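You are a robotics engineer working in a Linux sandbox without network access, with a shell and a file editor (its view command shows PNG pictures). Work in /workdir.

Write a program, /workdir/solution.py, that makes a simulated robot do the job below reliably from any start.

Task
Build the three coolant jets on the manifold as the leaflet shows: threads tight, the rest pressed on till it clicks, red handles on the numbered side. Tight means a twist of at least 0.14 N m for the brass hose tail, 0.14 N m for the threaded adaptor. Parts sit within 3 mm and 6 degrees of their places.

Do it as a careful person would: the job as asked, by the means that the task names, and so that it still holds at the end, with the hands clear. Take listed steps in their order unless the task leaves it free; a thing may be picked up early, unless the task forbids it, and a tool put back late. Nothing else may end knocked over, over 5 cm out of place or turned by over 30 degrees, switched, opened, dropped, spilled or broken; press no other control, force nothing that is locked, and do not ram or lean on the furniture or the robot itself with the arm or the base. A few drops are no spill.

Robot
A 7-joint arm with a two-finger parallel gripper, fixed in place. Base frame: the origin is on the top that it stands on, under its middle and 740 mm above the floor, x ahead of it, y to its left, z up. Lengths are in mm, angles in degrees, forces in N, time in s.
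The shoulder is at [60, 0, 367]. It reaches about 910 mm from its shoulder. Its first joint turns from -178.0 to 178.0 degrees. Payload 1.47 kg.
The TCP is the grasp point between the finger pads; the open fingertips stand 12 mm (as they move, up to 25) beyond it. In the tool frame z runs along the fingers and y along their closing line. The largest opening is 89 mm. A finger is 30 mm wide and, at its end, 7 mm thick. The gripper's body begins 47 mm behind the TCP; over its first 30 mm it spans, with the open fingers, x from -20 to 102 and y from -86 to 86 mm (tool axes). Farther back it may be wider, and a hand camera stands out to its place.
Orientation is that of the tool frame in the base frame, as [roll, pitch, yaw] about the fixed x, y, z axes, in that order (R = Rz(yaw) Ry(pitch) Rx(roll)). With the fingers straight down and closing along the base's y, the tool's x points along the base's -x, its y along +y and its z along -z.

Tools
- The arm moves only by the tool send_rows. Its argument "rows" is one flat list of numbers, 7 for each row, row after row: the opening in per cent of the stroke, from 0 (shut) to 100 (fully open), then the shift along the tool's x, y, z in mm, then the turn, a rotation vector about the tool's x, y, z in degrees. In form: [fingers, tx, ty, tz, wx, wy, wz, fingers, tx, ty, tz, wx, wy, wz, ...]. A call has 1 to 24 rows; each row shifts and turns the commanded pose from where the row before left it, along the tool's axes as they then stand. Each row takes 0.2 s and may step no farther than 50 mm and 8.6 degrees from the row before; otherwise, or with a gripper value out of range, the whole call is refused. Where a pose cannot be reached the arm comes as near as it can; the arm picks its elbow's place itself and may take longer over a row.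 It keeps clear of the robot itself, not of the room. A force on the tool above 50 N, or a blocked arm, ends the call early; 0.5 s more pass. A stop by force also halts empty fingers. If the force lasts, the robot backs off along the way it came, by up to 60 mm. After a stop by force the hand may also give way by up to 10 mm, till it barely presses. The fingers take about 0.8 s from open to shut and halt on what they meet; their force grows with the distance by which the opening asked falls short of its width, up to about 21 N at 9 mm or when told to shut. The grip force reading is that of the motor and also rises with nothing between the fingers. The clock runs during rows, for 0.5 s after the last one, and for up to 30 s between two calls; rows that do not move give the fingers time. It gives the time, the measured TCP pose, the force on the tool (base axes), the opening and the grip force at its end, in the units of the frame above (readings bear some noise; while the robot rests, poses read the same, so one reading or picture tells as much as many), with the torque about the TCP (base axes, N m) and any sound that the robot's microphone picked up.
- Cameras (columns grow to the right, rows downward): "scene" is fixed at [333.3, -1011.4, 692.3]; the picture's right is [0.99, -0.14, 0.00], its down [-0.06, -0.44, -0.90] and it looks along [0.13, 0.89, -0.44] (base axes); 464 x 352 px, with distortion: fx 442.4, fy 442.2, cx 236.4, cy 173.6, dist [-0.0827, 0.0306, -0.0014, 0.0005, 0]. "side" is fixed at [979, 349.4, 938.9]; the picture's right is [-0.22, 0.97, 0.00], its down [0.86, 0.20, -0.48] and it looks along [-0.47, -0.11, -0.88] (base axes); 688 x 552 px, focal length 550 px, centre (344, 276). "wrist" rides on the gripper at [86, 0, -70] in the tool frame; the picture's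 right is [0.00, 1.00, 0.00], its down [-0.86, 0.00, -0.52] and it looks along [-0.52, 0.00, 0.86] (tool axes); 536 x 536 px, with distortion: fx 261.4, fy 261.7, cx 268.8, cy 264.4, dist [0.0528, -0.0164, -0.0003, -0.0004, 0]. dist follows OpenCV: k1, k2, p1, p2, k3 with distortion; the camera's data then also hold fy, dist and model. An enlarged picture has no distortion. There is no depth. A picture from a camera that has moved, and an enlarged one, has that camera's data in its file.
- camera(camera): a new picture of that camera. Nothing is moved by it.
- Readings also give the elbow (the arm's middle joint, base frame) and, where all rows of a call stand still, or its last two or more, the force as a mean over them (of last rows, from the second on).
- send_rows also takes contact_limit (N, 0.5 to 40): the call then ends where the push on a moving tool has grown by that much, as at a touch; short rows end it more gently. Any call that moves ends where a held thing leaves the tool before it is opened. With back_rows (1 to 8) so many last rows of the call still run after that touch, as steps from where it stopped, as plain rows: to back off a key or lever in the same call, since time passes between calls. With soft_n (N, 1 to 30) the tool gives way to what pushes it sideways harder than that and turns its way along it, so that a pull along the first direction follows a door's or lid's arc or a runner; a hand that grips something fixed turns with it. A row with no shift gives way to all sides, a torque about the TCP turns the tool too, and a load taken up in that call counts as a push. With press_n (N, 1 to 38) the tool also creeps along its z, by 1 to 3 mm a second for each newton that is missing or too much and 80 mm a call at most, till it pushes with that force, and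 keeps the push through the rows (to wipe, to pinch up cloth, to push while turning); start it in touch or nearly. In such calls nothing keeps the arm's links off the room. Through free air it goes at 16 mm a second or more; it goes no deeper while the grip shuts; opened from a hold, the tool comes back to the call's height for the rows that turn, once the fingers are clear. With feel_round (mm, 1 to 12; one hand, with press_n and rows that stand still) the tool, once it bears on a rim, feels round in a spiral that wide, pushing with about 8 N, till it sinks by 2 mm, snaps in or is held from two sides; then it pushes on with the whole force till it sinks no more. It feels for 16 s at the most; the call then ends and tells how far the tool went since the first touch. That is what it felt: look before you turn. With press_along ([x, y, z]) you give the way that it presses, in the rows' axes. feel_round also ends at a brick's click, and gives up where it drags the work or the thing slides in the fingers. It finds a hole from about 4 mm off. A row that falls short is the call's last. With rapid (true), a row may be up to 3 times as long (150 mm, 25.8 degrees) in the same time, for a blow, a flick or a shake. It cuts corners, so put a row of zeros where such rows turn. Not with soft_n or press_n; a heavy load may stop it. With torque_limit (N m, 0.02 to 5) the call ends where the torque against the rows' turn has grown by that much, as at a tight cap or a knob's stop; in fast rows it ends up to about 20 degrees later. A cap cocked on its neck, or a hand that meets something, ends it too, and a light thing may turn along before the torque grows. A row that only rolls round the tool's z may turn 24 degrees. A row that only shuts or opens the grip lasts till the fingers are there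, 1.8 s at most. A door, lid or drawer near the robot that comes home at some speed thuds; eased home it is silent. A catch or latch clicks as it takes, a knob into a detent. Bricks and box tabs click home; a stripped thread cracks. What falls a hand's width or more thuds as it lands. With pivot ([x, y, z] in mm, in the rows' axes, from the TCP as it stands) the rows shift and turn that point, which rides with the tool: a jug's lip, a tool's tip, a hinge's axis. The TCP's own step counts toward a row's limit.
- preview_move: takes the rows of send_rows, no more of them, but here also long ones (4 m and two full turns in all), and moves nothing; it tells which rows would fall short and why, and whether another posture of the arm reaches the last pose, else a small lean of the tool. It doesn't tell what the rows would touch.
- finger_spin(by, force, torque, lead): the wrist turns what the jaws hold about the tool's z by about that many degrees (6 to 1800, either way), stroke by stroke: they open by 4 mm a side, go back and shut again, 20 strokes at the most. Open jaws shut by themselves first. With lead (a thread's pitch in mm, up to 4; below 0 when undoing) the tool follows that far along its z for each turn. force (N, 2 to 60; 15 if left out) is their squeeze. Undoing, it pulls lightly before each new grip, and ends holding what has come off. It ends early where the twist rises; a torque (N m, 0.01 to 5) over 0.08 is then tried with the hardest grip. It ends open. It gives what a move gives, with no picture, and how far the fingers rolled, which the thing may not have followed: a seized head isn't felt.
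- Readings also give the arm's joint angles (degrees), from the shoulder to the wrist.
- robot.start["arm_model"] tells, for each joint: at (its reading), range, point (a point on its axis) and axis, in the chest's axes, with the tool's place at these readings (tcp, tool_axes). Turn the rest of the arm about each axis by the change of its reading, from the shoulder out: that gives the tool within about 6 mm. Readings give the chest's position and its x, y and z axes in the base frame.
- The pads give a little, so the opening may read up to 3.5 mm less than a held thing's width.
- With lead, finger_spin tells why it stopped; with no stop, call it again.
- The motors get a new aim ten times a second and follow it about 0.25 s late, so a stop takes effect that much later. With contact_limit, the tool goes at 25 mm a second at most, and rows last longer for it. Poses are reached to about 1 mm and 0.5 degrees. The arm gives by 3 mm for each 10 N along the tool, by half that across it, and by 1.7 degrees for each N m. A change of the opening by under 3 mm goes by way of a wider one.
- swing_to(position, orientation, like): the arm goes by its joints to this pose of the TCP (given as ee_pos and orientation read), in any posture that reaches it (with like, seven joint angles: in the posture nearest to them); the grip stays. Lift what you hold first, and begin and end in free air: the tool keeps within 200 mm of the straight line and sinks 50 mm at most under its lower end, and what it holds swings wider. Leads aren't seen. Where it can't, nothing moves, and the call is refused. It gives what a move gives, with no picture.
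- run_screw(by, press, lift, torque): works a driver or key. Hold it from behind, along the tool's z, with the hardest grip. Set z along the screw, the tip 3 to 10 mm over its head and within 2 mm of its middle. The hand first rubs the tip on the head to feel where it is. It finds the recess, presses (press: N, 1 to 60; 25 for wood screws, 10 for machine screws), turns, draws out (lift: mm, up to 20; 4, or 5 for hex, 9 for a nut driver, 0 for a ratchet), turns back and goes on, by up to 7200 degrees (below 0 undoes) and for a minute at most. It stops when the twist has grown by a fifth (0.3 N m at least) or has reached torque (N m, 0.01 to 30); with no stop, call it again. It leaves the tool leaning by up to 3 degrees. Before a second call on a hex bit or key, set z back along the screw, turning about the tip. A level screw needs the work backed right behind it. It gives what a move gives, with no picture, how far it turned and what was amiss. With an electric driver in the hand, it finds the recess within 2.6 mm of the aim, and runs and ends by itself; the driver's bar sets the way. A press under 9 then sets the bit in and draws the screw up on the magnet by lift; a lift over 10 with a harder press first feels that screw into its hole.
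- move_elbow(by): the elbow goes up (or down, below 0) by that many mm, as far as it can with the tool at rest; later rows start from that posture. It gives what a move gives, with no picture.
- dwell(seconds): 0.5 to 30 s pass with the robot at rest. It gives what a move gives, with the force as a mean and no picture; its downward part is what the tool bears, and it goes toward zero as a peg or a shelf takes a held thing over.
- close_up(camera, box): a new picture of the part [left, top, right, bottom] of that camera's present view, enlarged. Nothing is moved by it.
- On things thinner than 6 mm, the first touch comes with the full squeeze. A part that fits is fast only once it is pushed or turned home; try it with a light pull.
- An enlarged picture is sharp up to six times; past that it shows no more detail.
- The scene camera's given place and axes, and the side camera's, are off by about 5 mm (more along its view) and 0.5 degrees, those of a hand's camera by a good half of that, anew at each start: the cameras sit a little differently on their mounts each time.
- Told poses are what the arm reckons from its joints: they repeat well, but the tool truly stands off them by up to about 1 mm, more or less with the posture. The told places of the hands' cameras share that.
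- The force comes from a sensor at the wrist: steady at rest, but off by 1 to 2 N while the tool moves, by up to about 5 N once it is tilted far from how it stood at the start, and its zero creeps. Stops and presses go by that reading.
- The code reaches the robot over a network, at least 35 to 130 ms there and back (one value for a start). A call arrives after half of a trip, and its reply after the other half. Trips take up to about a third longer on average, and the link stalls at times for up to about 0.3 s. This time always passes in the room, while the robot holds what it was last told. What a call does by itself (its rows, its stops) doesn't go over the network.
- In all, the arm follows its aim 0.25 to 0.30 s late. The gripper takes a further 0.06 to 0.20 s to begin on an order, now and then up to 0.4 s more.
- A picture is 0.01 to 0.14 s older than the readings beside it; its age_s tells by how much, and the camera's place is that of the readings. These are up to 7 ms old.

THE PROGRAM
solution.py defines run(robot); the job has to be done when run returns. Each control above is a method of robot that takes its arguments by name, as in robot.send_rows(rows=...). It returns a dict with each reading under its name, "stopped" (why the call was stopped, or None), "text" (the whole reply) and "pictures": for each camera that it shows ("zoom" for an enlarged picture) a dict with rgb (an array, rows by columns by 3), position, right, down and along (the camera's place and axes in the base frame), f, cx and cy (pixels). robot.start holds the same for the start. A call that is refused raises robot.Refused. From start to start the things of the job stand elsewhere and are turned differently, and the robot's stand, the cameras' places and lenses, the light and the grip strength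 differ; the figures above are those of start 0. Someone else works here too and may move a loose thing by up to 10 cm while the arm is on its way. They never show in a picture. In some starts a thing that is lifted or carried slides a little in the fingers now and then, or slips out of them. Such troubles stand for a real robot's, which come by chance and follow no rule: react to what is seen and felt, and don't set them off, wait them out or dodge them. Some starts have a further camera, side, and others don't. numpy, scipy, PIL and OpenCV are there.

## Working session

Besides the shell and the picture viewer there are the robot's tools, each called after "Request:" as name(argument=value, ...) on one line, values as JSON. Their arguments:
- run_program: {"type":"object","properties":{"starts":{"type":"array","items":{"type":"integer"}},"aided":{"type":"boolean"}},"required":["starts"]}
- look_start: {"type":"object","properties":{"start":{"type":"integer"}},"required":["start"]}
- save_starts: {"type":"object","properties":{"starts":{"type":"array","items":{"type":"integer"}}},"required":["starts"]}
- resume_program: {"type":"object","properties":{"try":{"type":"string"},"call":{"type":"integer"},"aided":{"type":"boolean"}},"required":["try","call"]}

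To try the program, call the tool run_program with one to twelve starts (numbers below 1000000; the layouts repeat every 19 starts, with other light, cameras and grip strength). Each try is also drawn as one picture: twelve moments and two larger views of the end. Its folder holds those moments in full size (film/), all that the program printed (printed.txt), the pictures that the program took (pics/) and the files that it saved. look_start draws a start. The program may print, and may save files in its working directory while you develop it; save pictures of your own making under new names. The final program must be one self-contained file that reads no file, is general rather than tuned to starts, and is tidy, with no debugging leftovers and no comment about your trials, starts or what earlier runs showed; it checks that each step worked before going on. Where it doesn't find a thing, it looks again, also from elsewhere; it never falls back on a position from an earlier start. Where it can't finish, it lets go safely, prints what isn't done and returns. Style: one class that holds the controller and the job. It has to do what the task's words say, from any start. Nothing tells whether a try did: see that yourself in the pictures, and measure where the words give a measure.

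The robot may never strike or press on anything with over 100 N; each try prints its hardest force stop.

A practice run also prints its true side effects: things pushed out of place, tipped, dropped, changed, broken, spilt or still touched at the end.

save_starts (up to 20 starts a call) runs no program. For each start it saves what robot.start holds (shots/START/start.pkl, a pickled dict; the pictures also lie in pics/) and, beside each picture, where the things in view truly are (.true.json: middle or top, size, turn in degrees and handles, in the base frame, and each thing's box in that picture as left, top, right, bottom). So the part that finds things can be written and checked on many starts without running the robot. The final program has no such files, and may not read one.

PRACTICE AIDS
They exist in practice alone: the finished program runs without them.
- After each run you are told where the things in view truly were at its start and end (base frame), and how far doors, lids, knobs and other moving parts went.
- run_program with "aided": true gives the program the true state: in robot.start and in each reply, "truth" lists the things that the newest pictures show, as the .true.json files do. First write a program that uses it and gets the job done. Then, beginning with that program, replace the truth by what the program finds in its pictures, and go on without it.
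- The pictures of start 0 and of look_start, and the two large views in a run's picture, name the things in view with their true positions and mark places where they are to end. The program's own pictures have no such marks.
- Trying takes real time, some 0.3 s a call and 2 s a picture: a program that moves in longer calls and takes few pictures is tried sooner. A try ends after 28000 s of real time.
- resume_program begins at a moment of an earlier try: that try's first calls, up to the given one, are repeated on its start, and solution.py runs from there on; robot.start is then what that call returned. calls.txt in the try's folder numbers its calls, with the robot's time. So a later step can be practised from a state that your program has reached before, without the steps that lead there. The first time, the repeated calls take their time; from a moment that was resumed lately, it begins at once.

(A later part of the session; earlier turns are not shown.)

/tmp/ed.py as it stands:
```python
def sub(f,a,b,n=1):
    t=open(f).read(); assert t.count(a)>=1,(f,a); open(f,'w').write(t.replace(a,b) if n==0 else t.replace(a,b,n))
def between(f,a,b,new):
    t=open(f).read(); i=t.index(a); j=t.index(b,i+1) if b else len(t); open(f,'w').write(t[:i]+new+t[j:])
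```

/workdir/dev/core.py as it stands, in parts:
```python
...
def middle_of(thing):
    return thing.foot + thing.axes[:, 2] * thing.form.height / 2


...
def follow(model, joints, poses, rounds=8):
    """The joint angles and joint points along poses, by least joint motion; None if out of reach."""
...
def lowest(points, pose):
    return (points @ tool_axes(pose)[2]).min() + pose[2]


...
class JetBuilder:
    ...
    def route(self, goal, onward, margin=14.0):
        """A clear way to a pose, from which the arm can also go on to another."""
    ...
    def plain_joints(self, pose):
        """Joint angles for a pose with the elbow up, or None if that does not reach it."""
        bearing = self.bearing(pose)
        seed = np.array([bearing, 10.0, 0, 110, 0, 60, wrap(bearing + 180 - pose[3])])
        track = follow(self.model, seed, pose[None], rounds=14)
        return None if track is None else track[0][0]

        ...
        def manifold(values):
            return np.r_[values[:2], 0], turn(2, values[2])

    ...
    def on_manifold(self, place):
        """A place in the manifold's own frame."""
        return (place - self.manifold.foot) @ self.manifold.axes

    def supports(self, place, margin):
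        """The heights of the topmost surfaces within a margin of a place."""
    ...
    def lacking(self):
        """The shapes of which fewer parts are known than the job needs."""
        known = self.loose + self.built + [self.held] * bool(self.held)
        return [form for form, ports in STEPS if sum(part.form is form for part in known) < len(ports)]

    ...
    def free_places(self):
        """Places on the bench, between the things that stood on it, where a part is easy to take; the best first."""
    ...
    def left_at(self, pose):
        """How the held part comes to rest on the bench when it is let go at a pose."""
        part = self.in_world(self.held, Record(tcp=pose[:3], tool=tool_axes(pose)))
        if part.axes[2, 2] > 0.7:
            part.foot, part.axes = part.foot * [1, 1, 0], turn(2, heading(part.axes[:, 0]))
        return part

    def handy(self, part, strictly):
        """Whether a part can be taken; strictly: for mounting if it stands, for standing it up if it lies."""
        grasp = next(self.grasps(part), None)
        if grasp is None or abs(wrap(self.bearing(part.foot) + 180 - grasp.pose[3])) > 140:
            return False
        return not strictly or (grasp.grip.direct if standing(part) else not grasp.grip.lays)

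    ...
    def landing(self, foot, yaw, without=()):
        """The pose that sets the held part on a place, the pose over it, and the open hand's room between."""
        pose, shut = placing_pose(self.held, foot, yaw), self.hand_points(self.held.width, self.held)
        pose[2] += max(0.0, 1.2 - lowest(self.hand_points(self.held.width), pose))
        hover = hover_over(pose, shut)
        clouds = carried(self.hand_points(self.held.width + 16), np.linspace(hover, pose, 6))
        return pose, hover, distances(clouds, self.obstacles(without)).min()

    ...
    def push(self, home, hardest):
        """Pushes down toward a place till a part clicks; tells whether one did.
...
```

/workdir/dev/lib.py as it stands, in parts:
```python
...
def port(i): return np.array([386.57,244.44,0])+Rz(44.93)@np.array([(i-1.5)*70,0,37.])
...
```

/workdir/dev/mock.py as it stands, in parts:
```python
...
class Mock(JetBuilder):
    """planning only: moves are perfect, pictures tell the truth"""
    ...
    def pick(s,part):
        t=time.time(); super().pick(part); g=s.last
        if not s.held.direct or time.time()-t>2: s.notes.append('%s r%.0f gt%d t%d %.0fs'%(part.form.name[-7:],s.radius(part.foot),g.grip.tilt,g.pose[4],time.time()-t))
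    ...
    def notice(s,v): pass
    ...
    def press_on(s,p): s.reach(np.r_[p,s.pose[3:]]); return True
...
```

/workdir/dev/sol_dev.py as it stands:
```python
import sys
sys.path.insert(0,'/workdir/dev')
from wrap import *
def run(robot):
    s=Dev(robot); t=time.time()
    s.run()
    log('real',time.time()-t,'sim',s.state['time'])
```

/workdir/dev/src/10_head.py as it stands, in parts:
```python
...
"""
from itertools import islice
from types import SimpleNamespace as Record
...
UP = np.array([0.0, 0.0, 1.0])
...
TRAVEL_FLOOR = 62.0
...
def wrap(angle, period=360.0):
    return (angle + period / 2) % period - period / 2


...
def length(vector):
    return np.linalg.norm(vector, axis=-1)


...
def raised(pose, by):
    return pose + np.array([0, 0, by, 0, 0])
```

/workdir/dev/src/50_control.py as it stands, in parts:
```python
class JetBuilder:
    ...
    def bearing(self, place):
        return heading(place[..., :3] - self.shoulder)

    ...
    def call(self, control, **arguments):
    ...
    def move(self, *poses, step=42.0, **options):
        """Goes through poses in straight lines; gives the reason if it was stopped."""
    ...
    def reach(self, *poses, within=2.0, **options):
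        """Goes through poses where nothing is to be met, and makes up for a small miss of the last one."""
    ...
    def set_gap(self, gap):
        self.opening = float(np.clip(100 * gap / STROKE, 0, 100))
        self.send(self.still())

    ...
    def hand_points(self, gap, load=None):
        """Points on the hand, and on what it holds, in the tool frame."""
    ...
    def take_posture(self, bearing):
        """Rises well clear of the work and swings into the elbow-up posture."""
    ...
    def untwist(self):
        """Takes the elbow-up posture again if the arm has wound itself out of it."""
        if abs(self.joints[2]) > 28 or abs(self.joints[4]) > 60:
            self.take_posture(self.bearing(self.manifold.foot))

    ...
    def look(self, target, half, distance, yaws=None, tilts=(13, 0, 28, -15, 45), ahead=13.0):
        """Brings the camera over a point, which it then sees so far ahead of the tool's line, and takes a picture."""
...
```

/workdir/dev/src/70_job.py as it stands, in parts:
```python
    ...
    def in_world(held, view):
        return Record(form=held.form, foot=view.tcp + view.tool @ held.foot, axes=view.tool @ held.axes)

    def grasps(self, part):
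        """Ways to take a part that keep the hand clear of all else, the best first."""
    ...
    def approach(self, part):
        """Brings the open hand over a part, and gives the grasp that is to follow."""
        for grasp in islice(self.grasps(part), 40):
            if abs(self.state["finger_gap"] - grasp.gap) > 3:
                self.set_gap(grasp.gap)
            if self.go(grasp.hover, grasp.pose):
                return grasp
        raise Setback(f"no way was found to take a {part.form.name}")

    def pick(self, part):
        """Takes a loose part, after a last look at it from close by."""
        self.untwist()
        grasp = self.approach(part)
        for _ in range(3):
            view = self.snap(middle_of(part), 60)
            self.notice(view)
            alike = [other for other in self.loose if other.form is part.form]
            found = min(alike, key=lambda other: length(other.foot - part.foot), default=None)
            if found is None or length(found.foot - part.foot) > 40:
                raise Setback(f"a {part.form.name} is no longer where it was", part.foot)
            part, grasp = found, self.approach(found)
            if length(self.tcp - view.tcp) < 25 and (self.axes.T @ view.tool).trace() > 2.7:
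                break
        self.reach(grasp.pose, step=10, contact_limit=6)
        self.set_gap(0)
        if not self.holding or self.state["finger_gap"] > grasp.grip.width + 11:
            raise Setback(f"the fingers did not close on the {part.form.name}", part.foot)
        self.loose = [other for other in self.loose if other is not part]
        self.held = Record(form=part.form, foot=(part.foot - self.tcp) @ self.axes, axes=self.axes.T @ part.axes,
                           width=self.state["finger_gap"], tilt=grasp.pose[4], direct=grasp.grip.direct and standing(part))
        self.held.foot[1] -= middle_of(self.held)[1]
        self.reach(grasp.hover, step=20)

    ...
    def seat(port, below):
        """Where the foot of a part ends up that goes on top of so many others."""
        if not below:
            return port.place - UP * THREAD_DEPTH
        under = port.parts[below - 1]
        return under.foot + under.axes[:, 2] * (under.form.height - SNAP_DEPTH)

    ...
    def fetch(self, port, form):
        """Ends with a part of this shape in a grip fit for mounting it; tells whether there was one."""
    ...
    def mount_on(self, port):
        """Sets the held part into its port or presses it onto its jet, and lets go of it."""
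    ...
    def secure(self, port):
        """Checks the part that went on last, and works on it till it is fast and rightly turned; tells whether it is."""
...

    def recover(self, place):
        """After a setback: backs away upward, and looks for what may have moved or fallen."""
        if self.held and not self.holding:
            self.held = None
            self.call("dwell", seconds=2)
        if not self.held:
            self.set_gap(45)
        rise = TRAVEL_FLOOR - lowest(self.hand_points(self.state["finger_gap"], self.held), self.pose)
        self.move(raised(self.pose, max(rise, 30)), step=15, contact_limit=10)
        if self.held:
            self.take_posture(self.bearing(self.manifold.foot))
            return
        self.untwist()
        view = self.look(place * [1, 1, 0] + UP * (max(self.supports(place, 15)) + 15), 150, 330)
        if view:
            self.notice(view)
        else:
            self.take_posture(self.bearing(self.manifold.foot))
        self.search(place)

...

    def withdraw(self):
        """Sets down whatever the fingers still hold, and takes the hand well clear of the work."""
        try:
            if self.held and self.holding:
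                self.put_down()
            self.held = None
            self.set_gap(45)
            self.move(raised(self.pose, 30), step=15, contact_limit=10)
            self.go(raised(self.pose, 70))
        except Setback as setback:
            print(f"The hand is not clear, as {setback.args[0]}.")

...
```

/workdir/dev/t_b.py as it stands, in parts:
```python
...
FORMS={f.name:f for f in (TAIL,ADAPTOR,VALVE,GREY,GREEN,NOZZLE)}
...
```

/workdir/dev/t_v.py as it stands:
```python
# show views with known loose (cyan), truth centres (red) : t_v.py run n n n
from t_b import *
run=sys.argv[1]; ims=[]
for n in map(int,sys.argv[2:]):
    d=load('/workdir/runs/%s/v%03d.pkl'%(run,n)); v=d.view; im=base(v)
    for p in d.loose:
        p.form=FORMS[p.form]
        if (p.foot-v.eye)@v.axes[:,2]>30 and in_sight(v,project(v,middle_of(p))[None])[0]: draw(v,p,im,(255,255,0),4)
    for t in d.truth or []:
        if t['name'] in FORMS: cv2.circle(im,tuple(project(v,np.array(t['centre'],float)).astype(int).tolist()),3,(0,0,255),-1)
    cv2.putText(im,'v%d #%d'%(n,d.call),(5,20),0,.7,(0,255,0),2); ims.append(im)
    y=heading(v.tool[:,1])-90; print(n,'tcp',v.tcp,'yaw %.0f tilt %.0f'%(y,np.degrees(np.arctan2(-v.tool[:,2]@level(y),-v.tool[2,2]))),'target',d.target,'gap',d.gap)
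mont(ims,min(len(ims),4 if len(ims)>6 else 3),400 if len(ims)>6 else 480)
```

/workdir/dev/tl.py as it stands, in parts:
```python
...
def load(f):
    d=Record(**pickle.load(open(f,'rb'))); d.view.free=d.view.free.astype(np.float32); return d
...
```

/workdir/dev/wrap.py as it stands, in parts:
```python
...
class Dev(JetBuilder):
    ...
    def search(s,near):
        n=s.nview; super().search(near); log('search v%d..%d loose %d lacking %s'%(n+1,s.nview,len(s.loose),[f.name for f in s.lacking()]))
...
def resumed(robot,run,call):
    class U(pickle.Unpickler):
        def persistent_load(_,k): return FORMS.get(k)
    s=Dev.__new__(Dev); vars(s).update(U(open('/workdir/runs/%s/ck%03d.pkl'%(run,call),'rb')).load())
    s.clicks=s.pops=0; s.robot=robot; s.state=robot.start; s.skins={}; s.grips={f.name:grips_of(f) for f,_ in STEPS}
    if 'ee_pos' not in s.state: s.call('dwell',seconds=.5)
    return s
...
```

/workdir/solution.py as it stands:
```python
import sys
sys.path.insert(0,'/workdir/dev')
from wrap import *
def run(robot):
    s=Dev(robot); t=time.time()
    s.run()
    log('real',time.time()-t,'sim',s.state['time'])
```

```bash
cd /workdir/dev; cat > /tmp/e4.py <<'EOF'
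import sys; sys.path.insert(0,'/tmp')
from ed import *
f='/workdir/dev/src/70_job.py'
sub(f,'''        """Brings the open hand over a part, and gives the grasp that is to follow."""
        for grasp in islice(self.grasps(part), 40):
''','''        """Brings the open hand over a part, and gives the grasp that is to follow; those that failed come last."""
        untried = (grasp for grasp in self.grasps(part)
                   if not any((abs(wrap(grasp.pose - pose)) < [20, 20, 20, 25, 12]).all() for pose in self.failed))
        for grasp in chain(islice(untried, 40), islice(self.grasps(part), 10 * bool(self.failed))):
''')
sub(f,'''            if found is None or length(found.foot - part.foot) > 40:
''','''            if found is None or length(middle_of(found) - middle_of(part)) > 40:
                self.failed.append(grasp.pose)
''')
sub(f,"key=lambda other: length(other.foot - part.foot), default=None)","key=lambda other: length(middle_of(other) - middle_of(part)), default=None)")
sub(f,'''        self.reach(grasp.pose, step=10, contact_limit=6)
        self.set_gap(0)
''','''        self.failed.append(grasp.pose)
        self.reach(grasp.pose, step=10, contact_limit=6)
        self.set_gap(0)
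''')
sub(f,"        self.loose = [other for other in self.loose if other is not part]\n","        self.loose, self.failed = [other for other in self.loose if other is not part], []\n")
between(f,'    def recover(self, place):','    def withdraw(self):','''    def recover(self, port, form, place):
        """After a setback: backs away upward, and looks for what may have moved or fallen."""
        fell_in_place = False
        if self.held and not self.holding:
            part, self.held = self.in_world(self.held, Record(tcp=self.tcp, tool=self.axes)), None
            fell_in_place = part.form is form and length((part.foot - port.place)[:2]) < 12
            self.call("dwell", seconds=2)
        if not self.held:
            self.set_gap(45)
        rise = TRAVEL_FLOOR - lowest(self.hand_points(self.state["finger_gap"], self.held), self.pose)
        self.move(raised(self.pose, max(rise, 30)), step=15, contact_limit=10)
        if fell_in_place:
            part.foot, part.fast, part.turned = self.seat(port, len(port.parts)), False, 0.0
            port.parts.append(part)
        elif self.held:
            self.take_posture(self.bearing(self.manifold.foot))
        else:
            self.look_around(place)

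    def look_around(self, place):
        """Looks at the bench round a place, and farther if a part is still lacking."""
        self.untwist()
        view = self.look(place * [1, 1, 0] + UP * (max(self.supports(place, 15)) + 15), 150, 330)
        if view:
            self.notice(view)
        else:
            self.take_posture(self.bearing(self.manifold.foot))
        self.search(place)

    def add(self, port, form):
        """Adds one part to a port or its jet; tells whether it is fast there."""
        count, trouble = len(port.parts) + 1, None
        for _ in range(12):
            try:
                if trouble:
                    self.recover(port, form, trouble[1] if len(trouble) > 1 else self.tcp)
                if len(port.parts) < count:
                    if not self.fetch(port, form):
                        return False
                    self.mount_on(port)
                return self.secure(port)
            except Setback as setback:
                trouble = setback.args
                print(f"Trying again, as {trouble[0]}.")
        return False

''')
sub('/workdir/dev/src/10_head.py',"from itertools import islice","from itertools import chain, islice")
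sub('/workdir/dev/src/50_control.py',"        self.held = None\n","        self.held = None\n        self.failed = []\n")
sub('/workdir/dev/wrap.py',"s.clicks=s.pops=0;","s.clicks=s.pops=0; s.failed=[];")
EOF
python3 /tmp/e4.py; sh build.sh; grep -n "failed" mock.py | head; sed -n 1,60p mock.py
```

```text
from t_b import *
import json,core,os
np.set_printoptions(precision=1,suppress=True,linewidth=200)
def layout(n):
    T={}
    for f in glob.glob(f'/workdir/shots/{n}/pics/*.true.json'):
        j=json.load(open(f)); j=j if isinstance(j,list) else j.get('things',j)
        for t in j: T[(t['name'],tuple(t['centre']))]=t
    return list(T.values())
def start(n): return pickle.load(open(f'/workdir/shots/{n}/start.pkl','rb'))
if not os.path.exists('mans.pkl'):
    M={}
    for n in range(19):
        st=start(n); bars=sorted([b for p in st['pictures'].values() for b in green_bars(make_view(p),np.array([60,0,367.]))],key=lambda b:-b[0])
        _,mid,yaw=bars[0]; yaw=round(yaw/45)*45.
        if (level(yaw)@(mid-[60,0,0])<0)!=(n==13): yaw+=180
        M[n]=(mid,wrap(yaw))
    for r in glob.glob('/workdir/runs/011_*'):
        m=pickle.load(open(r+'/fix.pkl','rb'))[0]; M[int(r.split('start')[1])%19]=(m.foot,heading(m.axes[:,0]))
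    pickle.dump(M,open('mans.pkl','wb'))
MANS=pickle.load(open('mans.pkl','rb'))
class Robot:
    class Refused(Exception): pass
    def __init__(s,n): s.start=start(n)
class Mock(JetBuilder):
    """planning only: moves are perfect, pictures tell the truth"""
    def __init__(s,n):
        super().__init__(Robot(n)); s.state=dict(s.state); s.notes=[]
        foot,yaw=MANS[n]; ax=turn(2,yaw); s.manifold=Record(form=MANIFOLD,foot=foot,axes=ax); s.strip=Record(form=STRIP,foot=foot-ax[:,1]*98.8,axes=ax)
        lf=Record(foot=foot+ax@[10,200,0],axes=ax@turn(0,60))
        s.fixtures=solids_of(s.manifold)+solids_of(s.strip)+[solid(lf.foot+lf.axes@[0,150,-70],(215,156,72),lf.axes)]
        along=(s.shoulder-foot)@ax[:,0]
        s.bounds=[solid(foot+ax@[0,600,0],(2000,200,2000),ax)]+[solid(foot+ax[:,0]*side*(max(590,side*along+250)+200),(200,2000,2000),ax) for side in (1,-1)]
        s.ports=[Record(place=foot+ax@[x,0,z],parts=[]) for x,z,_ in MANIFOLD.rings]
        for t,j in zip(true_things(layout(n)),layout(n)):
            if t.axes is None: t.axes=turn(2,44.5)@turn(1,97); t.foot=t.c-t.axes[:,2]*23.3
            s.loose.append(t)
        s.leaflet=lf; lf.form=LEAFLET; s.bench=s.footprint()
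        s.take_posture(s.bearing(foot))
    def put(s,pose,joints):
        s.state.update({'ee_pos':pose[:3].copy(),'orientation':Rotation.from_matrix(tool_axes(pose)).as_euler('xyz',degrees=True),'joint angles':joints})
    def reckon(s,*a): pass
    def take_posture(s,b):
        s.notes.append('POSTURE')
        pose=np.r_[(s.shoulder+400*level(b))[:2],400,b+180,10]; s.put(pose,s.plain_joints(pose))
    def move(s,*poses,step=45,**k):
        poses=np.array([s.pose,*poses])
        poses[1:,3]-=360*round((poses[1,3]-poses[0,3])/360)
        d=in_steps(poses,25,7); tr=follow(s.model,s.joints,d,12)
        if tr is None: return 'IK'
        s.put(d[-1],tr[0][-1])
    def set_gap(s,gap):
        s.state['finger_gap']=gap if gap else s.last.grip.width
    def approach(s,part):
        s.last=super().approach(part); return s.last
    def pick(s,part):
        t=time.time(); super().pick(part); g=s.last
        if not s.held.direct or time.time()-t>2: s.notes.append('%s r%.0f gt%d t%d %.0fs'%(part.form.name[-7:],s.radius(part.foot),g.grip.tilt,g.pose[4],time.time()-t))
    def allowed(s,p): return True
    def snap(s,*a,**k): return Record(tcp=s.tcp,tool=s.axes)
```

```bash
cd /workdir; cp dev/sol_dev.py solution.py; cd dev; timeout 300 python3 mock.py 2 7 2>&1 | tail -5
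```

```text
    ~~~~~~~~~^^^^^^^^^^^^^^^^^^^^^^^^^^^^^^^^^^^^^^^^^^^^^^^^^^^^^^^^^^^
  File "/workdir/dev/core.py", line 852, in send
    if reply["stopped"]:
       ~~~~~^^^^^^^^^^^
KeyError: 'stopped'
```

Request:
run_program(starts=[97,101,102,104], aided=true)

```text
start 97: the program ran to its end; ended at 195 s after 76 calls; force stops 0; side effects: jet tail is still touched; picture: runs/030_start97/film.png
truly, at the start (base frame, mm): brass hose tail middle [193.0, -214.0, 23.0], turned 1.0 degrees; threaded adaptor middle [509.0, -119.0, 18.0], turned 103.0 degrees; threaded adaptor middle [508.0, -366.0, 18.0], turned -146.0 degrees; threaded adaptor middle [719.0, -147.0, 18.0], turned -22.0 degrees; coolant valve middle [174.0, -155.0, 25.0], turned 124.0 degrees; coolant valve middle [182.0, -312.0, 25.0], turned -164.0 degrees; coolant valve middle [277.0, -359.0, 25.0], turned 21.0 degrees; long grey hose piece middle [423.0, -249.0, 26.0], turned 138.0 degrees; long grey hose piece middle [372.0, -365.0, 26.0], turned 126.0 degrees; long grey hose piece middle [271.0, -213.0, 26.0], turned -4.0 degrees; short green hose piece middle [365.0, -114.0, 16.0], turned -37.0 degrees; short green hose piece middle [663.0, -162.0, 16.0], turned -24.0 degrees; short green hose piece middle [775.0, -55.0, 16.0], turned 65.0 degrees; yellow nozzle middle [686.0, -245.0, 19.0], turned 165.0 degrees; yellow nozzle middle [457.0, -113.0, 19.0], turned -60.0 degrees; yellow nozzle middle [596.0, -264.0, 19.0], turned 127.0 degrees
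truly, at the end (base frame, mm): brass hose tail middle [424.0, -189.0, 320.0], turned -27.0 degrees; threaded adaptor middle [509.0, -119.0, 18.0], turned 103.0 degrees; threaded adaptor middle [508.0, -366.0, 18.0], turned -146.0 degrees; threaded adaptor middle [719.0, -147.0, 18.0], turned -22.0 degrees; coolant valve middle [174.0, -155.0, 25.0], turned 124.0 degrees; coolant valve middle [182.0, -312.0, 25.0], turned -164.0 degrees; coolant valve middle [277.0, -359.0, 25.0], turned 21.0 degrees; long grey hose piece middle [423.0, -249.0, 26.0], turned 138.0 degrees; long grey hose piece middle [372.0, -365.0, 26.0], turned 126.0 degrees; long grey hose piece middle [271.0, -213.0, 26.0], turned -4.0 degrees; short green hose piece middle [365.0, -114.0, 16.0], turned -37.0 degrees; short green hose piece middle [663.0, -162.0, 16.0], turned -24.0 degrees; short green hose piece middle [775.0, -55.0, 16.0], turned 65.0 degrees; yellow nozzle middle [686.0, -245.0, 19.0], turned 165.0 degrees; yellow nozzle middle [457.0, -113.0, 19.0], turned -60.0 degrees; yellow nozzle middle [596.0, -264.0, 19.0], turned 127.0 degrees
The hand is not clear, as no free place was found for a brass hose tail.
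Not done: the brass hose tail at port IN, and all that follows.

start 101: the program ran to its end; ended at 1280 s after 653 calls; force stops 0; side effects: none; picture: runs/030_start101/film.png
truly, at the start (base frame, mm): brass hose tail middle [381.0, -21.0, 23.0], turned 2.0 degrees; threaded adaptor middle [271.0, -12.0, 18.0], turned 109.0 degrees; threaded adaptor middle [466.0, -150.0, 18.0], turned 128.0 degrees; threaded adaptor middle [281.0, -195.0, 18.0], turned -168.0 degrees; coolant valve middle [508.0, -17.0, 25.0], turned -92.0 degrees; coolant valve middle [137.0, -143.0, 25.0], turned -118.0 degrees; coolant valve middle [215.0, -223.0, 25.0], turned 20.0 degrees; long grey hose piece middle [389.0, -274.0, 26.0], turned 149.0 degrees; long grey hose piece middle [119.0, -213.0, 26.0], turned -147.0 degrees; long grey hose piece middle [217.0, -144.0, 26.0], turned 51.0 degrees; short green hose piece middle [338.0, -256.0, 16.0], turned -101.0 degrees; short green hose piece middle [663.0, -78.0, 16.0], turned 52.0 degrees; short green hose piece middle [834.0, -251.0, 16.0], turned 70.0 degrees; yellow nozzle middle [701.0, -171.0, 19.0], turned 180.0 degrees; yellow nozzle middle [603.0, -259.0, 19.0], turned -174.0 degrees; yellow nozzle middle [834.0, -78.0, 19.0], turned 148.0 degrees
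truly, at the end (base frame, mm): brass hose tail middle [340.0, -100.0, 49.0], turned 23.0 degrees; threaded adaptor middle [550.0, -100.0, 44.0], turned 143.0 degrees; threaded adaptor middle [410.0, -100.0, 44.0], turned -99.0 degrees; threaded adaptor middle [480.0, -100.0, 44.0], turned -101.0 degrees; coolant valve middle [410.0, -104.0, 76.0], turned 1.0 degrees; coolant valve middle [550.0, -105.0, 76.0], turned 0.0 degrees; coolant valve middle [480.0, -105.0, 76.0], turned -1.0 degrees; long grey hose piece middle [410.0, -100.0, 116.0], turned 103.0 degrees; long grey hose piece middle [550.0, -100.0, 116.0], turned -79.0 degrees; long grey hose piece middle [480.0, -100.0, 116.0], turned -1.0 degrees; short green hose piece middle [410.0, -100.0, 147.0], turned -116.0 degrees; short green hose piece middle [480.0, -100.0, 147.0], turned -23.0 degrees; short green hose piece middle [550.0, -100.0, 147.0], turned -11.0 degrees; yellow nozzle middle [480.0, -100.0, 171.0], turned 105.0 degrees; yellow nozzle middle [410.0, -100.0, 172.0], turned 126.0 degrees; yellow nozzle middle [550.0, -100.0, 172.0], turned 66.0 degrees
The three jets are built.

start 102: the program ran to its end; ended at 1100 s after 615 calls; force stops 0; side effects: none; picture: runs/030_start102/film.png
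truly, at the start (base frame, mm): brass hose tail middle [309.0, 405.0, 23.0], turned 54.0 degrees; threaded adaptor middle [429.0, 665.0, 18.0], turned -122.0 degrees; threaded adaptor middle [419.0, 353.0, 18.0], turned 62.0 degrees; threaded adaptor middle [276.0, 611.0, 18.0], turned -98.0 degrees; coolant valve middle [347.0, 187.0, 25.0], turned -76.0 degrees; coolant valve middle [163.0, 396.0, 25.0], turned -166.0 degrees; coolant valve middle [226.0, 97.0, 25.0], turned -6.0 degrees; long grey hose piece middle [170.0, 468.0, 26.0], turned -74.0 degrees; long grey hose piece middle [408.0, 183.0, 26.0], turned 91.0 degrees; long grey hose piece middle [279.0, -22.0, 26.0], turned 168.0 degrees; short green hose piece middle [369.0, 716.0, 16.0], turned -141.0 degrees; short green hose piece middle [347.0, 620.0, 16.0], turned -68.0 degrees; short green hose piece middle [426.0, 558.0, 16.0], turned -9.0 degrees; yellow nozzle middle [161.0, 741.0, 19.0], turned 62.0 degrees; yellow nozzle middle [133.0, 534.0, 19.0], turned -108.0 degrees; yellow nozzle middle [143.0, 606.0, 19.0], turned -179.0 degrees
truly, at the end (base frame, mm): brass hose tail middle [250.0, 290.0, 49.0], turned 163.0 degrees; threaded adaptor middle [250.0, 500.0, 44.0], turned -17.0 degrees; threaded adaptor middle [250.0, 360.0, 44.0], turned 163.0 degrees; threaded adaptor middle [250.0, 430.0, 44.0], turned -16.0 degrees; coolant valve middle [254.0, 430.0, 76.0], turned 91.0 degrees; coolant valve middle [254.0, 360.0, 76.0], turned 90.0 degrees; coolant valve middle [254.0, 500.0, 76.0], turned 91.0 degrees; long grey hose piece middle [250.0, 360.0, 116.0], turned -165.0 degrees; long grey hose piece middle [250.0, 430.0, 116.0], turned 61.0 degrees; long grey hose piece middle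 [250.0, 500.0, 116.0], turned 80.0 degrees; short green hose piece middle [250.0, 500.0, 147.0], turned 168.0 degrees; short green hose piece middle [250.0, 430.0, 147.0], turned -128.0 degrees; short green hose piece middle [250.0, 360.0, 147.0], turned -54.0 degrees; yellow nozzle middle [250.0, 500.0, 171.0], turned -7.0 degrees; yellow nozzle middle [250.0, 360.0, 171.0], turned 179.0 degrees; yellow nozzle middle [250.0, 430.0, 171.0], turned 107.0 degrees
The three jets are built.

start 104: the program ran to its end; ended at 902 s after 545 calls; force stops 0; side effects: none; picture: runs/030_start104/film.png
truly, at the start (base frame, mm): brass hose tail middle [371.0, -385.0, 23.0], turned 110.0 degrees; threaded adaptor middle [689.0, -173.0, 18.0], turned -29.0 degrees; threaded adaptor middle [304.0, -370.0, 18.0], turned 50.0 degrees; threaded adaptor middle [324.0, -113.0, 18.0], turned -30.0 degrees; coolant valve middle [450.0, -381.0, 25.0], turned 79.0 degrees; coolant valve middle [79.0, -285.0, 25.0], turned -64.0 degrees; coolant valve middle [244.0, -229.0, 25.0], turned -72.0 degrees; long grey hose piece middle [245.0, -286.0, 26.0], turned -56.0 degrees; long grey hose piece middle [175.0, -100.0, 26.0], turned 43.0 degrees; long grey hose piece middle [102.0, -357.0, 26.0], turned -64.0 degrees; short green hose piece middle [521.0, -147.0, 16.0], turned 66.0 degrees; short green hose piece middle [409.0, -119.0, 16.0], turned -51.0 degrees; short green hose piece middle [705.0, -274.0, 16.0], turned 24.0 degrees; yellow nozzle middle [606.0, -101.0, 19.0], turned -154.0 degrees; yellow nozzle middle [518.0, -384.0, 19.0], turned 109.0 degrees; yellow nozzle middle [641.0, -351.0, 19.0], turned -168.0 degrees
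truly, at the end (base frame, mm): brass hose tail middle [340.0, -200.0, 49.0], turned -169.0 degrees; threaded adaptor middle [480.0, -200.0, 44.0], turned 10.0 degrees; threaded adaptor middle [550.0, -200.0, 44.0], turned 130.0 degrees; threaded adaptor middle [410.0, -200.0, 44.0], turned 9.0 degrees; coolant valve middle [480.0, -205.0, 76.0], turned 0.0 degrees; coolant valve middle [550.0, -205.0, 76.0], turned 0.0 degrees; coolant valve middle [410.0, -204.0, 76.0], turned 0.0 degrees; long grey hose piece middle [410.0, -200.0, 116.0], turned -86.0 degrees; long grey hose piece middle [480.0, -200.0, 116.0], turned -15.0 degrees; long grey hose piece middle [550.0, -200.0, 116.0], turned -64.0 degrees; short green hose piece middle [480.0, -200.0, 147.0], turned 67.0 degrees; short green hose piece middle [410.0, -200.0, 147.0], turned -20.0 degrees; short green hose piece middle [550.0, -200.0, 147.0], turned -36.0 degrees; yellow nozzle middle [480.0, -200.0, 171.0], turned 129.0 degrees; yellow nozzle middle [410.0, -200.0, 170.0], turned 64.0 degrees; yellow nozzle middle [550.0, -200.0, 171.0], turned 131.0 degrees
The three jets are built.
```

```bash
cd /workdir; cut -c1-220 runs/030_start97/log.txt | head -60; tail -25 runs/030_start97/calls.txt | cut -c1-160
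```

```text
    swing_to [-45. -16.  35. 135.  10.  58. 164.] -> [-27. -21.  -1. 139.  -0.  52.   0.] [9.0, 25.0, 659.2] t 6.7
man [ 445.3 -200.2    0. ] -0.02 [2.19, 0.14, -2.24, -0.28, 0.24, -0.18] strip 0.93 leaflet 0.8
search v7..10 loose 16 lacking []
== brass hose tail 0 #35 t=84 real=124
    swing_to [-25. -38. -29. 145. -28.  79. 134.] -> [-27. -21.  -0. 139.  -0.  52.   0.] [8.1, 25.9, 659.0] t 94.0
>>> Trying again, as a brass hose tail is no longer where it was.
search v13..12 loose 16 lacking []
 pick v13 #54 [ 239.4 -274.2   14.1] 0.7 err [ 0.2 -1.   0.3] yaw 102/104.0 tilt 94.4/95 | pose [101.8 -34.4] gt 60 RELAY gap 27.6 foot [-13.7   0.   31.5]
>>> Trying again, as no free place was found for a brass hose tail.
    swing_to [-57.  17.  -7. 118.  10.  79.   8.] -> [-27. -21.   0. 139.  -0.  53.   0.] [9.8, 25.9, 659.1] t 155.6
>>> Trying again, as no free place was found for a brass hose tail.
    swing_to [-27. -23.  -0. 135.   0.  58.   0.] -> [-27. -21.  -0. 139.   0.  52.   0.] [8.8, 26.0, 659.1] t 159.9
>>> Trying again, as no free place was found for a brass hose tail.
    swing_to [-27. -22.  -0. 135.  -0.  58.   0.] -> [-27. -21.  -0. 138.  -0.  53.   0.] [10.2, 25.1, 658.9] t 164.4
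>>> Trying again, as no free place was found for a brass hose tail.
    swing_to [-27. -23.  -1. 135.  -0.  58.   0.] -> [-27. -21.  -1. 139.  -0.  52.   0.] [8.0, 24.9, 659.0] t 168.8
>>> Trying again, as no free place was found for a brass hose tail.
    swing_to [-27. -22.  -1. 135.  -1.  58.   1.] -> [-26. -21.  -1. 138.  -1.  53.   1.] [8.9, 24.9, 659.0] t 173.1
>>> Trying again, as no free place was found for a brass hose tail.
    swing_to [-26. -23.  -1. 135.  -0.  58.   0.] -> [-26. -21.  -1. 139.  -0.  52.   0.] [7.8, 24.0, 659.1] t 177.4
>>> Trying again, as no free place was found for a brass hose tail.
    swing_to [-26. -22.  -1. 134.  -1.  58.   1.] -> [-26. -21.  -1. 138.  -1.  53.   1.] [9.1, 24.0, 659.0] t 181.8
>>> Trying again, as no free place was found for a brass hose tail.
    swing_to [-26. -23.  -1. 135.  -0.  58.   0.] -> [-26. -21.  -2. 139.  -0.  52.   0.] [7.1, 24.1, 658.8] t 186.1
>>> Trying again, as no free place was found for a brass hose tail.
    swing_to [-26. -22.  -1. 134.  -1.  58.   1.] -> [-26. -21.  -2. 138.  -1.  53.   1.] [9.0, 22.9, 659.0] t 190.4
>>> Trying again, as no free place was found for a brass hose tail.
    swing_to [-26. -23.  -2. 135.  -1.  58.   1.] -> [-25. -21.  -2. 139.  -1.  52.   1.] [7.1, 23.1, 659.1] t 194.7
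>>> Trying again, as no free place was found for a brass hose tail.
>>> The hand is not clear, as no free place was found for a brass hose tail.
>>> Not done: the brass hose tail at port IN, and all that follows.
real 261.0565435886383 sim 194.7
52 146.0 s send_rows
53 147.2 s send_rows
54 148.8 s send_rows
55 152.3 s send_rows
56 152.4 s preview_move
57 154.0 s send_rows
58 155.6 s swing_to
59 159.0 s send_rows
60 159.9 s swing_to
61 163.5 s send_rows
62 164.4 s swing_to
63 167.9 s send_rows
64 168.8 s swing_to
65 172.2 s send_rows
66 173.1 s swing_to
67 176.5 s send_rows
68 177.4 s swing_to
69 180.8 s send_rows
70 181.8 s swing_to
71 185.1 s send_rows
72 186.1 s swing_to
73 189.4 s send_rows
74 190.4 s swing_to
75 193.7 s send_rows
76 194.7 s swing_to
```

```bash
cd /workdir; for r in 101 102 104; do echo "--- $r"; grep -E "^>>>|push|tighten|RELAY|put|real [0-9]" runs/030_start$r/log.txt | cut -c1-130; done
```

```text
--- 101
>>> Trying again, as a brass hose tail is no longer where it was.
  tighten True 960.0 [0.02, -0.09, 0.01] 54s
  tighten True 960.0 [0.0, -0.1, 0.01] 52s
  tighten True 960.0 [-0.03, -0.09, 0.0] 54s
 pick v32 #197 [269.8 -12.2  -0. ] 0.79 err [-1.2 -0.2  0.2] yaw 49/109.0 tilt 0.0/0 | pose [199.1 -12. ] gt -12 RELAY gap 24.8 fo
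 put #204 [ 284.8 -200.1    0. ]
  tighten True 960.0 [-0.04, -0.15, 0.01] 53s
  push True 9 peak [1.5 3.9] at [-0.  -0.7  0.1] left [0.  0.4 3.9]
  push True 8 peak [1.4 2.8] at [-0.4 -0.3  0.2] left [-1.4  0.   2.8]
 pick v44 #311 [ 139.9 -144.3    0. ] 0.81 err [-0.1  0.4  0.2] yaw -119/-118.0 tilt 0.0/0 | pose [120.5 -12. ] gt -12 RELAY gap 2
 put #318 [ 238.9 -229.9   -0. ]
  push True 9 peak [1.  3.1] at [ 0.3 -0.3  0. ] left [-1.  -0.1  3.1]
  push True 9 peak [0.9 3.4] at [ 0.1 -0.1  0.2] left [-0.8  0.4  3.3]
 pick v52 #377 [ 216.7 -143.5    0. ] 0.8 err [-0.3  0.5  0.2] yaw 0/51.0 tilt 0.0/0 | pose [135. -12.] gt -12 RELAY gap 25.6 foot
 put #384 [ 239.8 -230.2    0. ]
  push True 9 peak [0.4 2.8] at [ 0.2 -0.5  0.2] left [ 0.  -0.2  2.8]
 pick v57 #420 [ 118.7 -212.6    0. ] 0.84 err [-0.3  0.4  0.2] yaw 0/-147.0 tilt 0.0/0 | pose [15. 12.] gt 12 RELAY gap 26.0 foot
 put #427 [ 239.9 -230.     0. ]
  push True 9 peak [1.4 2.6] at [ 0.1 -0.5  0.2] left [ 0.7 -0.5  1. ]
  push True 9 peak [0.8 2.6] at [0.1 0.5 0.1] left [ 0.7 -0.1  0.8]
  push True 10 peak [1.  4.5] at [-0.2  0.1 -0. ] left [-0.9  0.4  2.6]
 pick v68 #511 [ 833.1 -250.8    0. ] 0.82 err [-0.9  0.2  0. ] yaw 0/70.0 tilt 0.0/0 | pose [150.  34.] gt 34 RELAY gap 25.6 foot
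 put #518 [690.5 -80.    0. ]
  push True 9 peak [1.2 3.1] at [0.  0.  0.1] left [-1.2  0.3  3.1]
  push True 14 peak [ 1.5 13.2] at [0.  0.2 0.2] left [0.  0.8 2.5]
  push True 15 peak [ 2.1 12. ] at [-0.   0.3 -0.6] left [ 0.  -0.1  3.5]
 pick v79 #612 [833.1 -78.2   0. ] 0.95 err [-0.9 -0.2  0. ] yaw 0/148.0 tilt 0.0/0 | pose [165.  24.] gt 24 RELAY gap 26.0 foot [
 put #619 [689.8 -80.5  -0. ]
  push True 15 peak [ 1.6 12.3] at [-0.2  0.3  0.6] left [0.1 0.7 2.9]
>>> The three jets are built.
real 1467.6544620990753 sim 1279.7
--- 102
 pick v13 #48 [308.6 404.7   0. ] 0.9 err [-0.4 -0.3  0.3] yaw -6/54.0 tilt 0.0/0 | pose [203.8   0. ] gt 0 RELAY gap 24.0 foot [-
 put #55 [125.1 310.    0. ]
  tighten True 960.0 [-0.05, -0.03, -0.01] 53s
  tighten True 960.0 [-0.03, -0.07, 0.01] 56s
  tighten True 960.0 [-0.02, -0.07, 0.0] 53s
 pick v27 #185 [428.6 664.7   0. ] 0.77 err [-0.4 -0.3  0.3] yaw -2/-122.0 tilt 0.0/0 | pose [208.4  24. ] gt 24 RELAY gap 24.8 fo
 put #192 [245.1 610.    0. ]
  tighten True 960.0 [0.02, -0.06, 0.01] 52s
  push True 10 peak [2.4 6.1] at [ 0.8 -0.   0.7] left [ 1.  -1.1  3.5]
  push True 9 peak [1.3 3. ] at [0.9 0.3 0.8] left [ 0.  -1.2  3. ]
 pick v39 #289 [226.2 101.2   0. ] 0.8 err [0.2 0.7 0.2] yaw -1/-6.0 tilt 0.0/0 | pose [254.1 -12. ] gt -12 RELAY gap 22.5 foot [ 
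 put #296 [319.6 129.6  -0. ]
  push True 9 peak [1.4 3.7] at [0.5 0.1 0.8] left [ 0.8 -0.5  3.4]
  push True 9 peak [1.1 3.1] at [0.8 0.5 0.9] left [0.3 0.  0.4]
  push True 9 peak [1.5 4.6] at [0.7 0.2 0.6] left [-0.3 -1.1  2.6]
 pick v50 #383 [279.  -22.4   0. ] 0.8 err [ 0.  -0.4  0.2] yaw 0/168.0 tilt 0.0/0 | pose [270.  12.] gt 12 RELAY gap 25.5 foot [-
 put #390 [334.9  99.6   0. ]
  push True 9 peak [0.9 2.9] at [ 0.5 -0.   1. ] left [0.6 0.7 0.4]
  push True 9 peak [1.4 3.2] at [1.1 0.2 0.9] left [-1.4 -0.3  1.2]
  push True 9 peak [1.3 3.3] at [0.5 0.5 0.6] left [-0.5 -1.2  2.9]
 pick v61 #472 [368.8 715.5   0. ] 0.83 err [-0.2 -0.5  0. ] yaw 0/-141.0 tilt 0.0/0 | pose [240.  24.] gt 24 RELAY gap 26.0 foot 
 put #479 [350.  564.2   0. ]
  push True 9 peak [0.9 2.9] at [0.2 0.4 0.9] left [ 0.2 -0.2  1. ]
  push True 14 peak [ 1.  13.7] at [-0.1 -0.   0.7] left [0.2 0.  2.8]
  push True 14 peak [ 1.1 12.5] at [0.2 0.  0.8] left [0.  0.5 2.5]
 pick v72 #573 [160.9 740.5   0. ] 0.93 err [-0.1 -0.5  0. ] yaw 0/62.0 tilt 0.0/0 | pose [255.  12.] gt 12 RELAY gap 26.0 foot [-
 put #580 [170.9 625.6   0. ]
  push True 16 peak [ 1.6 13.3] at [-0.1 -0.6  0.8] left [0.  0.8 0.6]
>>> The three jets are built.
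real 1247.330019235611 sim 1099.9
--- 104
  tighten True 960.0 [0.09, 0.05, 0.01] 54s
  tighten True 960.0 [0.08, -0.03, 0.01] 57s
  tighten True 960.0 [0.11, 0.0, 0.0] 53s
  tighten True 1080.0 [0.11, 0.06, 0.0] 64s
  push True 9 peak [2.1 3.5] at [ 0.2 -1.   0.8] left [-0.7 -0.6  3.5]
  push True 9 peak [2.2 3.6] at [-0.2 -1.3  1.1] left [ 0.2 -0.6  3.6]
  push True 9 peak [2.4 2.3] at [-0.1 -1.2  1. ] left [2.  0.2 0.5]
  push True 8 peak [1.6 3.1] at [-0.1 -0.9  0.9] left [-1.1 -0.2  3.1]
 pick v41 #328 [ 175.9 -100.1    0. ] 0.79 err [ 0.9 -0.1  0.2] yaw 0/43.0 tilt 0.0/0 | pose [150. -24.] gt -24 RELAY gap 25.5 foo
 put #335 [ 212.  -255.5    0. ]
  push True 9 peak [2.6 2.8] at [ 0.5 -1.1  1.2] left [-2.4  1.   1.4]
  push True 9 peak [1.3 3.5] at [-0.3 -1.   1.2] left [ 0.8 -0.6  1.1]
  push True 9 peak [1.2 4.6] at [ 0.3 -1.   0.8] left [-1.2  0.2  2.9]
  push True 8 peak [1.1 2.5] at [-0.2 -0.7  0.8] left [0.2 0.2 2.3]
  push True 8 peak [1.5 2.5] at [ 0.4 -0.9  1.1] left [-1.1 -0.9  2.5]
  push True 14 peak [ 1.6 12.4] at [ 0.2 -0.2  0.2] left [ 0.1 -0.5  2.6]
  push True 14 peak [ 1.2 13. ] at [-0.  -0.3  0.9] left [-0.3 -0.2  3.3]
  push True 15 peak [ 1.6 13.4] at [ 0.1 -0.6  0.8] left [ 0.7 -0.6  2.1]
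>>> The three jets are built.
real 1038.3128666877747 sim 902.4
```

```bash
cd /workdir/dev; python3 t_v.py 030_start97 7 10 11 12 13; sed -n 60,100p mock.py
```

```text
7 tcp [ 284.1 -208.9  326.9] yaw -120 tilt 13 target [ 320.3  -150.17   15.  ] gap 88.8
10 tcp [ 164.  -268.   327.4] yaw 7 tilt 13 target [  95.26 -275.1    15.  ] gap 88.8
11 tcp [ 193.2 -212.8   98.8] yaw -210 tilt -0 target [ 193.43 -213.61   23.3 ] gap 46.0
12 tcp [ 252.7 -177.9  257.3] yaw 32 tilt 13 target [ 193.43 -213.61   15.  ] gap 44.9
13 tcp [ 244.6 -300.6   89.9] yaw -258 tilt -33 target [ 243.87 -295.94   12.51] gap 44.9
    def snap(s,*a,**k): return Record(tcp=s.tcp,tool=s.axes)
    def notice(s,v): pass
    def check_held(s,v): return 1
    def search(s,n): pass
    def set_in(s,p): s.reach(p)
    def press_on(s,p): s.reach(np.r_[p,s.pose[3:]]); return True
    def secure(s,port): port.parts[-1].foot=s.seat(port,len(port.parts)-1); s.hover_above(port.parts[-1],0); return True
    def call(s,*a,**k): return {}
    def recover(s,p): pass
def play(n):
    s=Mock(n); s.notes=[]; t=time.time()
    core.refine=lambda v,f,foot,axes,*a,**k: Record(score=0)
    core.print=lambda m: s.notes.append(m)
    ok=all(s.add(s.ports[k],form) for form,ks in STEPS for k in ks)
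    out=[]; [out.append(x) for x in s.notes if x not in out]
    print(n,'OK' if ok else 'FAIL','%.0fs'%(time.time()-t),out,flush=True); return s
if __name__=='__main__':
    for n in (map(int,sys.argv[1:]) if sys.argv[1:] else range(19)): play(n)
```

View /workdir/m1.png

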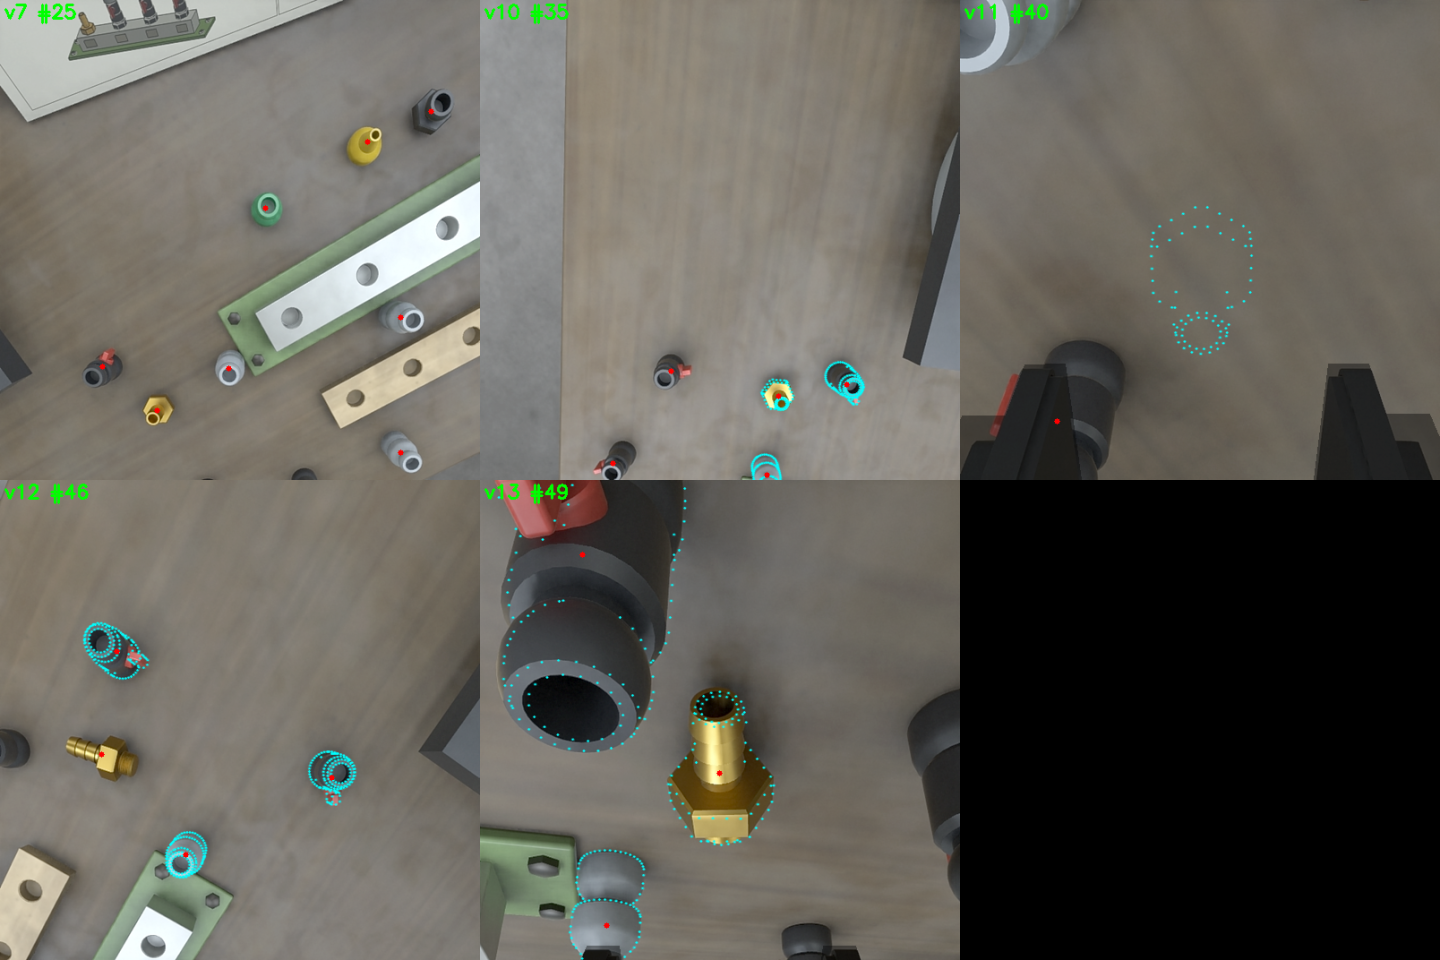

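```bash
cd /workdir/dev; python3 - <<'EOF'
import sys; sys.path.insert(0,'/tmp')
from ed import *
f='mock.py'
sub(f,"    def press_on(s,p): s.reach(np.r_[p,s.pose[3:]]); return True","    def push(s,p,h): s.reach(np.r_[p,s.pose[3:]]); return True")
sub(f,"    def recover(s,p): pass","    def recover(s,*p): pass")
sub(f,"def play(n):",'''def from_run(run,view):
    """a mock in the state that a run had at one of its views"""
    run='/workdir/runs/'+run; s=Mock(int(run.split('start')[1])%19); d=load(run+'/v%03d.pkl'%view)
    ck=max(c for c in glob.glob(run+'/ck*.pkl') if int(c.split('/ck')[1][:-4])<=d.call)
    class U(pickle.Unpickler):
        def persistent_load(_,k): return dict(FORMS,m=MANIFOLD,s=STRIP,l=LEAFLET).get(k)
    old=U(open(ck,'rb')).load()
    for k in ('manifold','strip','leaflet','fixtures','bounds','bench','ports'): setattr(s,k,old[k])
    for p in d.loose+sum(d.built,[]): p.form=FORMS[p.form]
    s.loose=d.loose
    for port,parts in zip(s.ports,d.built): port.parts=parts
    s.take_posture(s.bearing(s.manifold.foot)); return s,d
def play(n):''')
EOF
cat > /tmp/t2.py <<'EOF'
import sys; sys.path.insert(0,'/workdir/dev')
from mock import *
s,d=from_run('030_start97',13)
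p=[p for p in s.loose if p.form is TAIL][0]
s.pick(p); print(s.held, s.pose)
P=s.free_places(); print(len(P)); print(np.array([s.on_manifold(q) for q in P[::4]]).round().astype(int)[:,:2].tolist())
from collections import Counter
C=Counter()
for place in P:
    for yaw in s.bearing(place) + 180 + np.array([0, 30, -30, 60, -60, 90, -90, 130, -130]):
        pose,hover,room=s.landing(place,yaw)
        if room<=8: C['room']+=1; continue
        if s.plain_joints(pose) is None: C['ik']+=1; continue
        if not s.handy(s.left_at(pose),False): C['handy']+=1; continue
        if s.plain_joints(hover) is None: C['ikh']+=1; continue
        if not s.route(hover,pose): C['route']+=1; continue
        C['ok']+=1; print(s.on_manifold(place).round(),wrap(yaw-s.bearing(place)-180),room)
print(C)
EOF
time python3 /tmp/t2.py
```

```text
namespace(form=namespace(profile=array([[ 0. ,  7.3],
       [ 1. ,  7.8],
       [10. ,  7.8],
       [21. ,  5.6],
       [25.9,  5.6],
       [26. ,  6.6],
       [33. ,  5.6],
       [33.1,  6.6],
       [40. ,  5.6],
       [40.1,  6.6],
       [46.6,  5.6]]), prisms=[(array([[ 12.5,   7.2],
       [  0. ,  14.4],
       [-12.5,   7.2],
       [-12.5,  -7.2],
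       [ -0. , -14.4],
       [ 12.5,  -7.2]]), 10, 21)], rings=[(0, 46.6, 5.6), (0, 46.6, 4.3)], name='brass hose tail', colour='yellow', height=46.6, symmetry=60, grip=12, lean=8), foot=array([-14.2,   0. ,  30.1]), axes=array([[ 0.5,  0. ,  0.9],
       [ 0. , -1. , -0. ],
       [ 0.9,  0. , -0.5]]), width=np.float64(25.0), tilt=np.float64(-32.733265609861675), direct=False) [ 244.9 -300.8   89.4  102.3  -32.7]
82
[[-190, -85], [-220, -55], [-190, -100], [-175, -100], [-205, -55], [-85, 155], [170, 95], [5, -160], [-40, 125], [185, 95], [-25, 125], [170, 80], [-85, 170], [-40, 110], [-10, 155], [230, 110], [215, 95], [65, 140], [110, 95], [140, 80], [230, 125]]
Counter({'room': 734, 'ik': 4})
real	0m3.521s
user	0m3.646s
sys	0m0.047s
```

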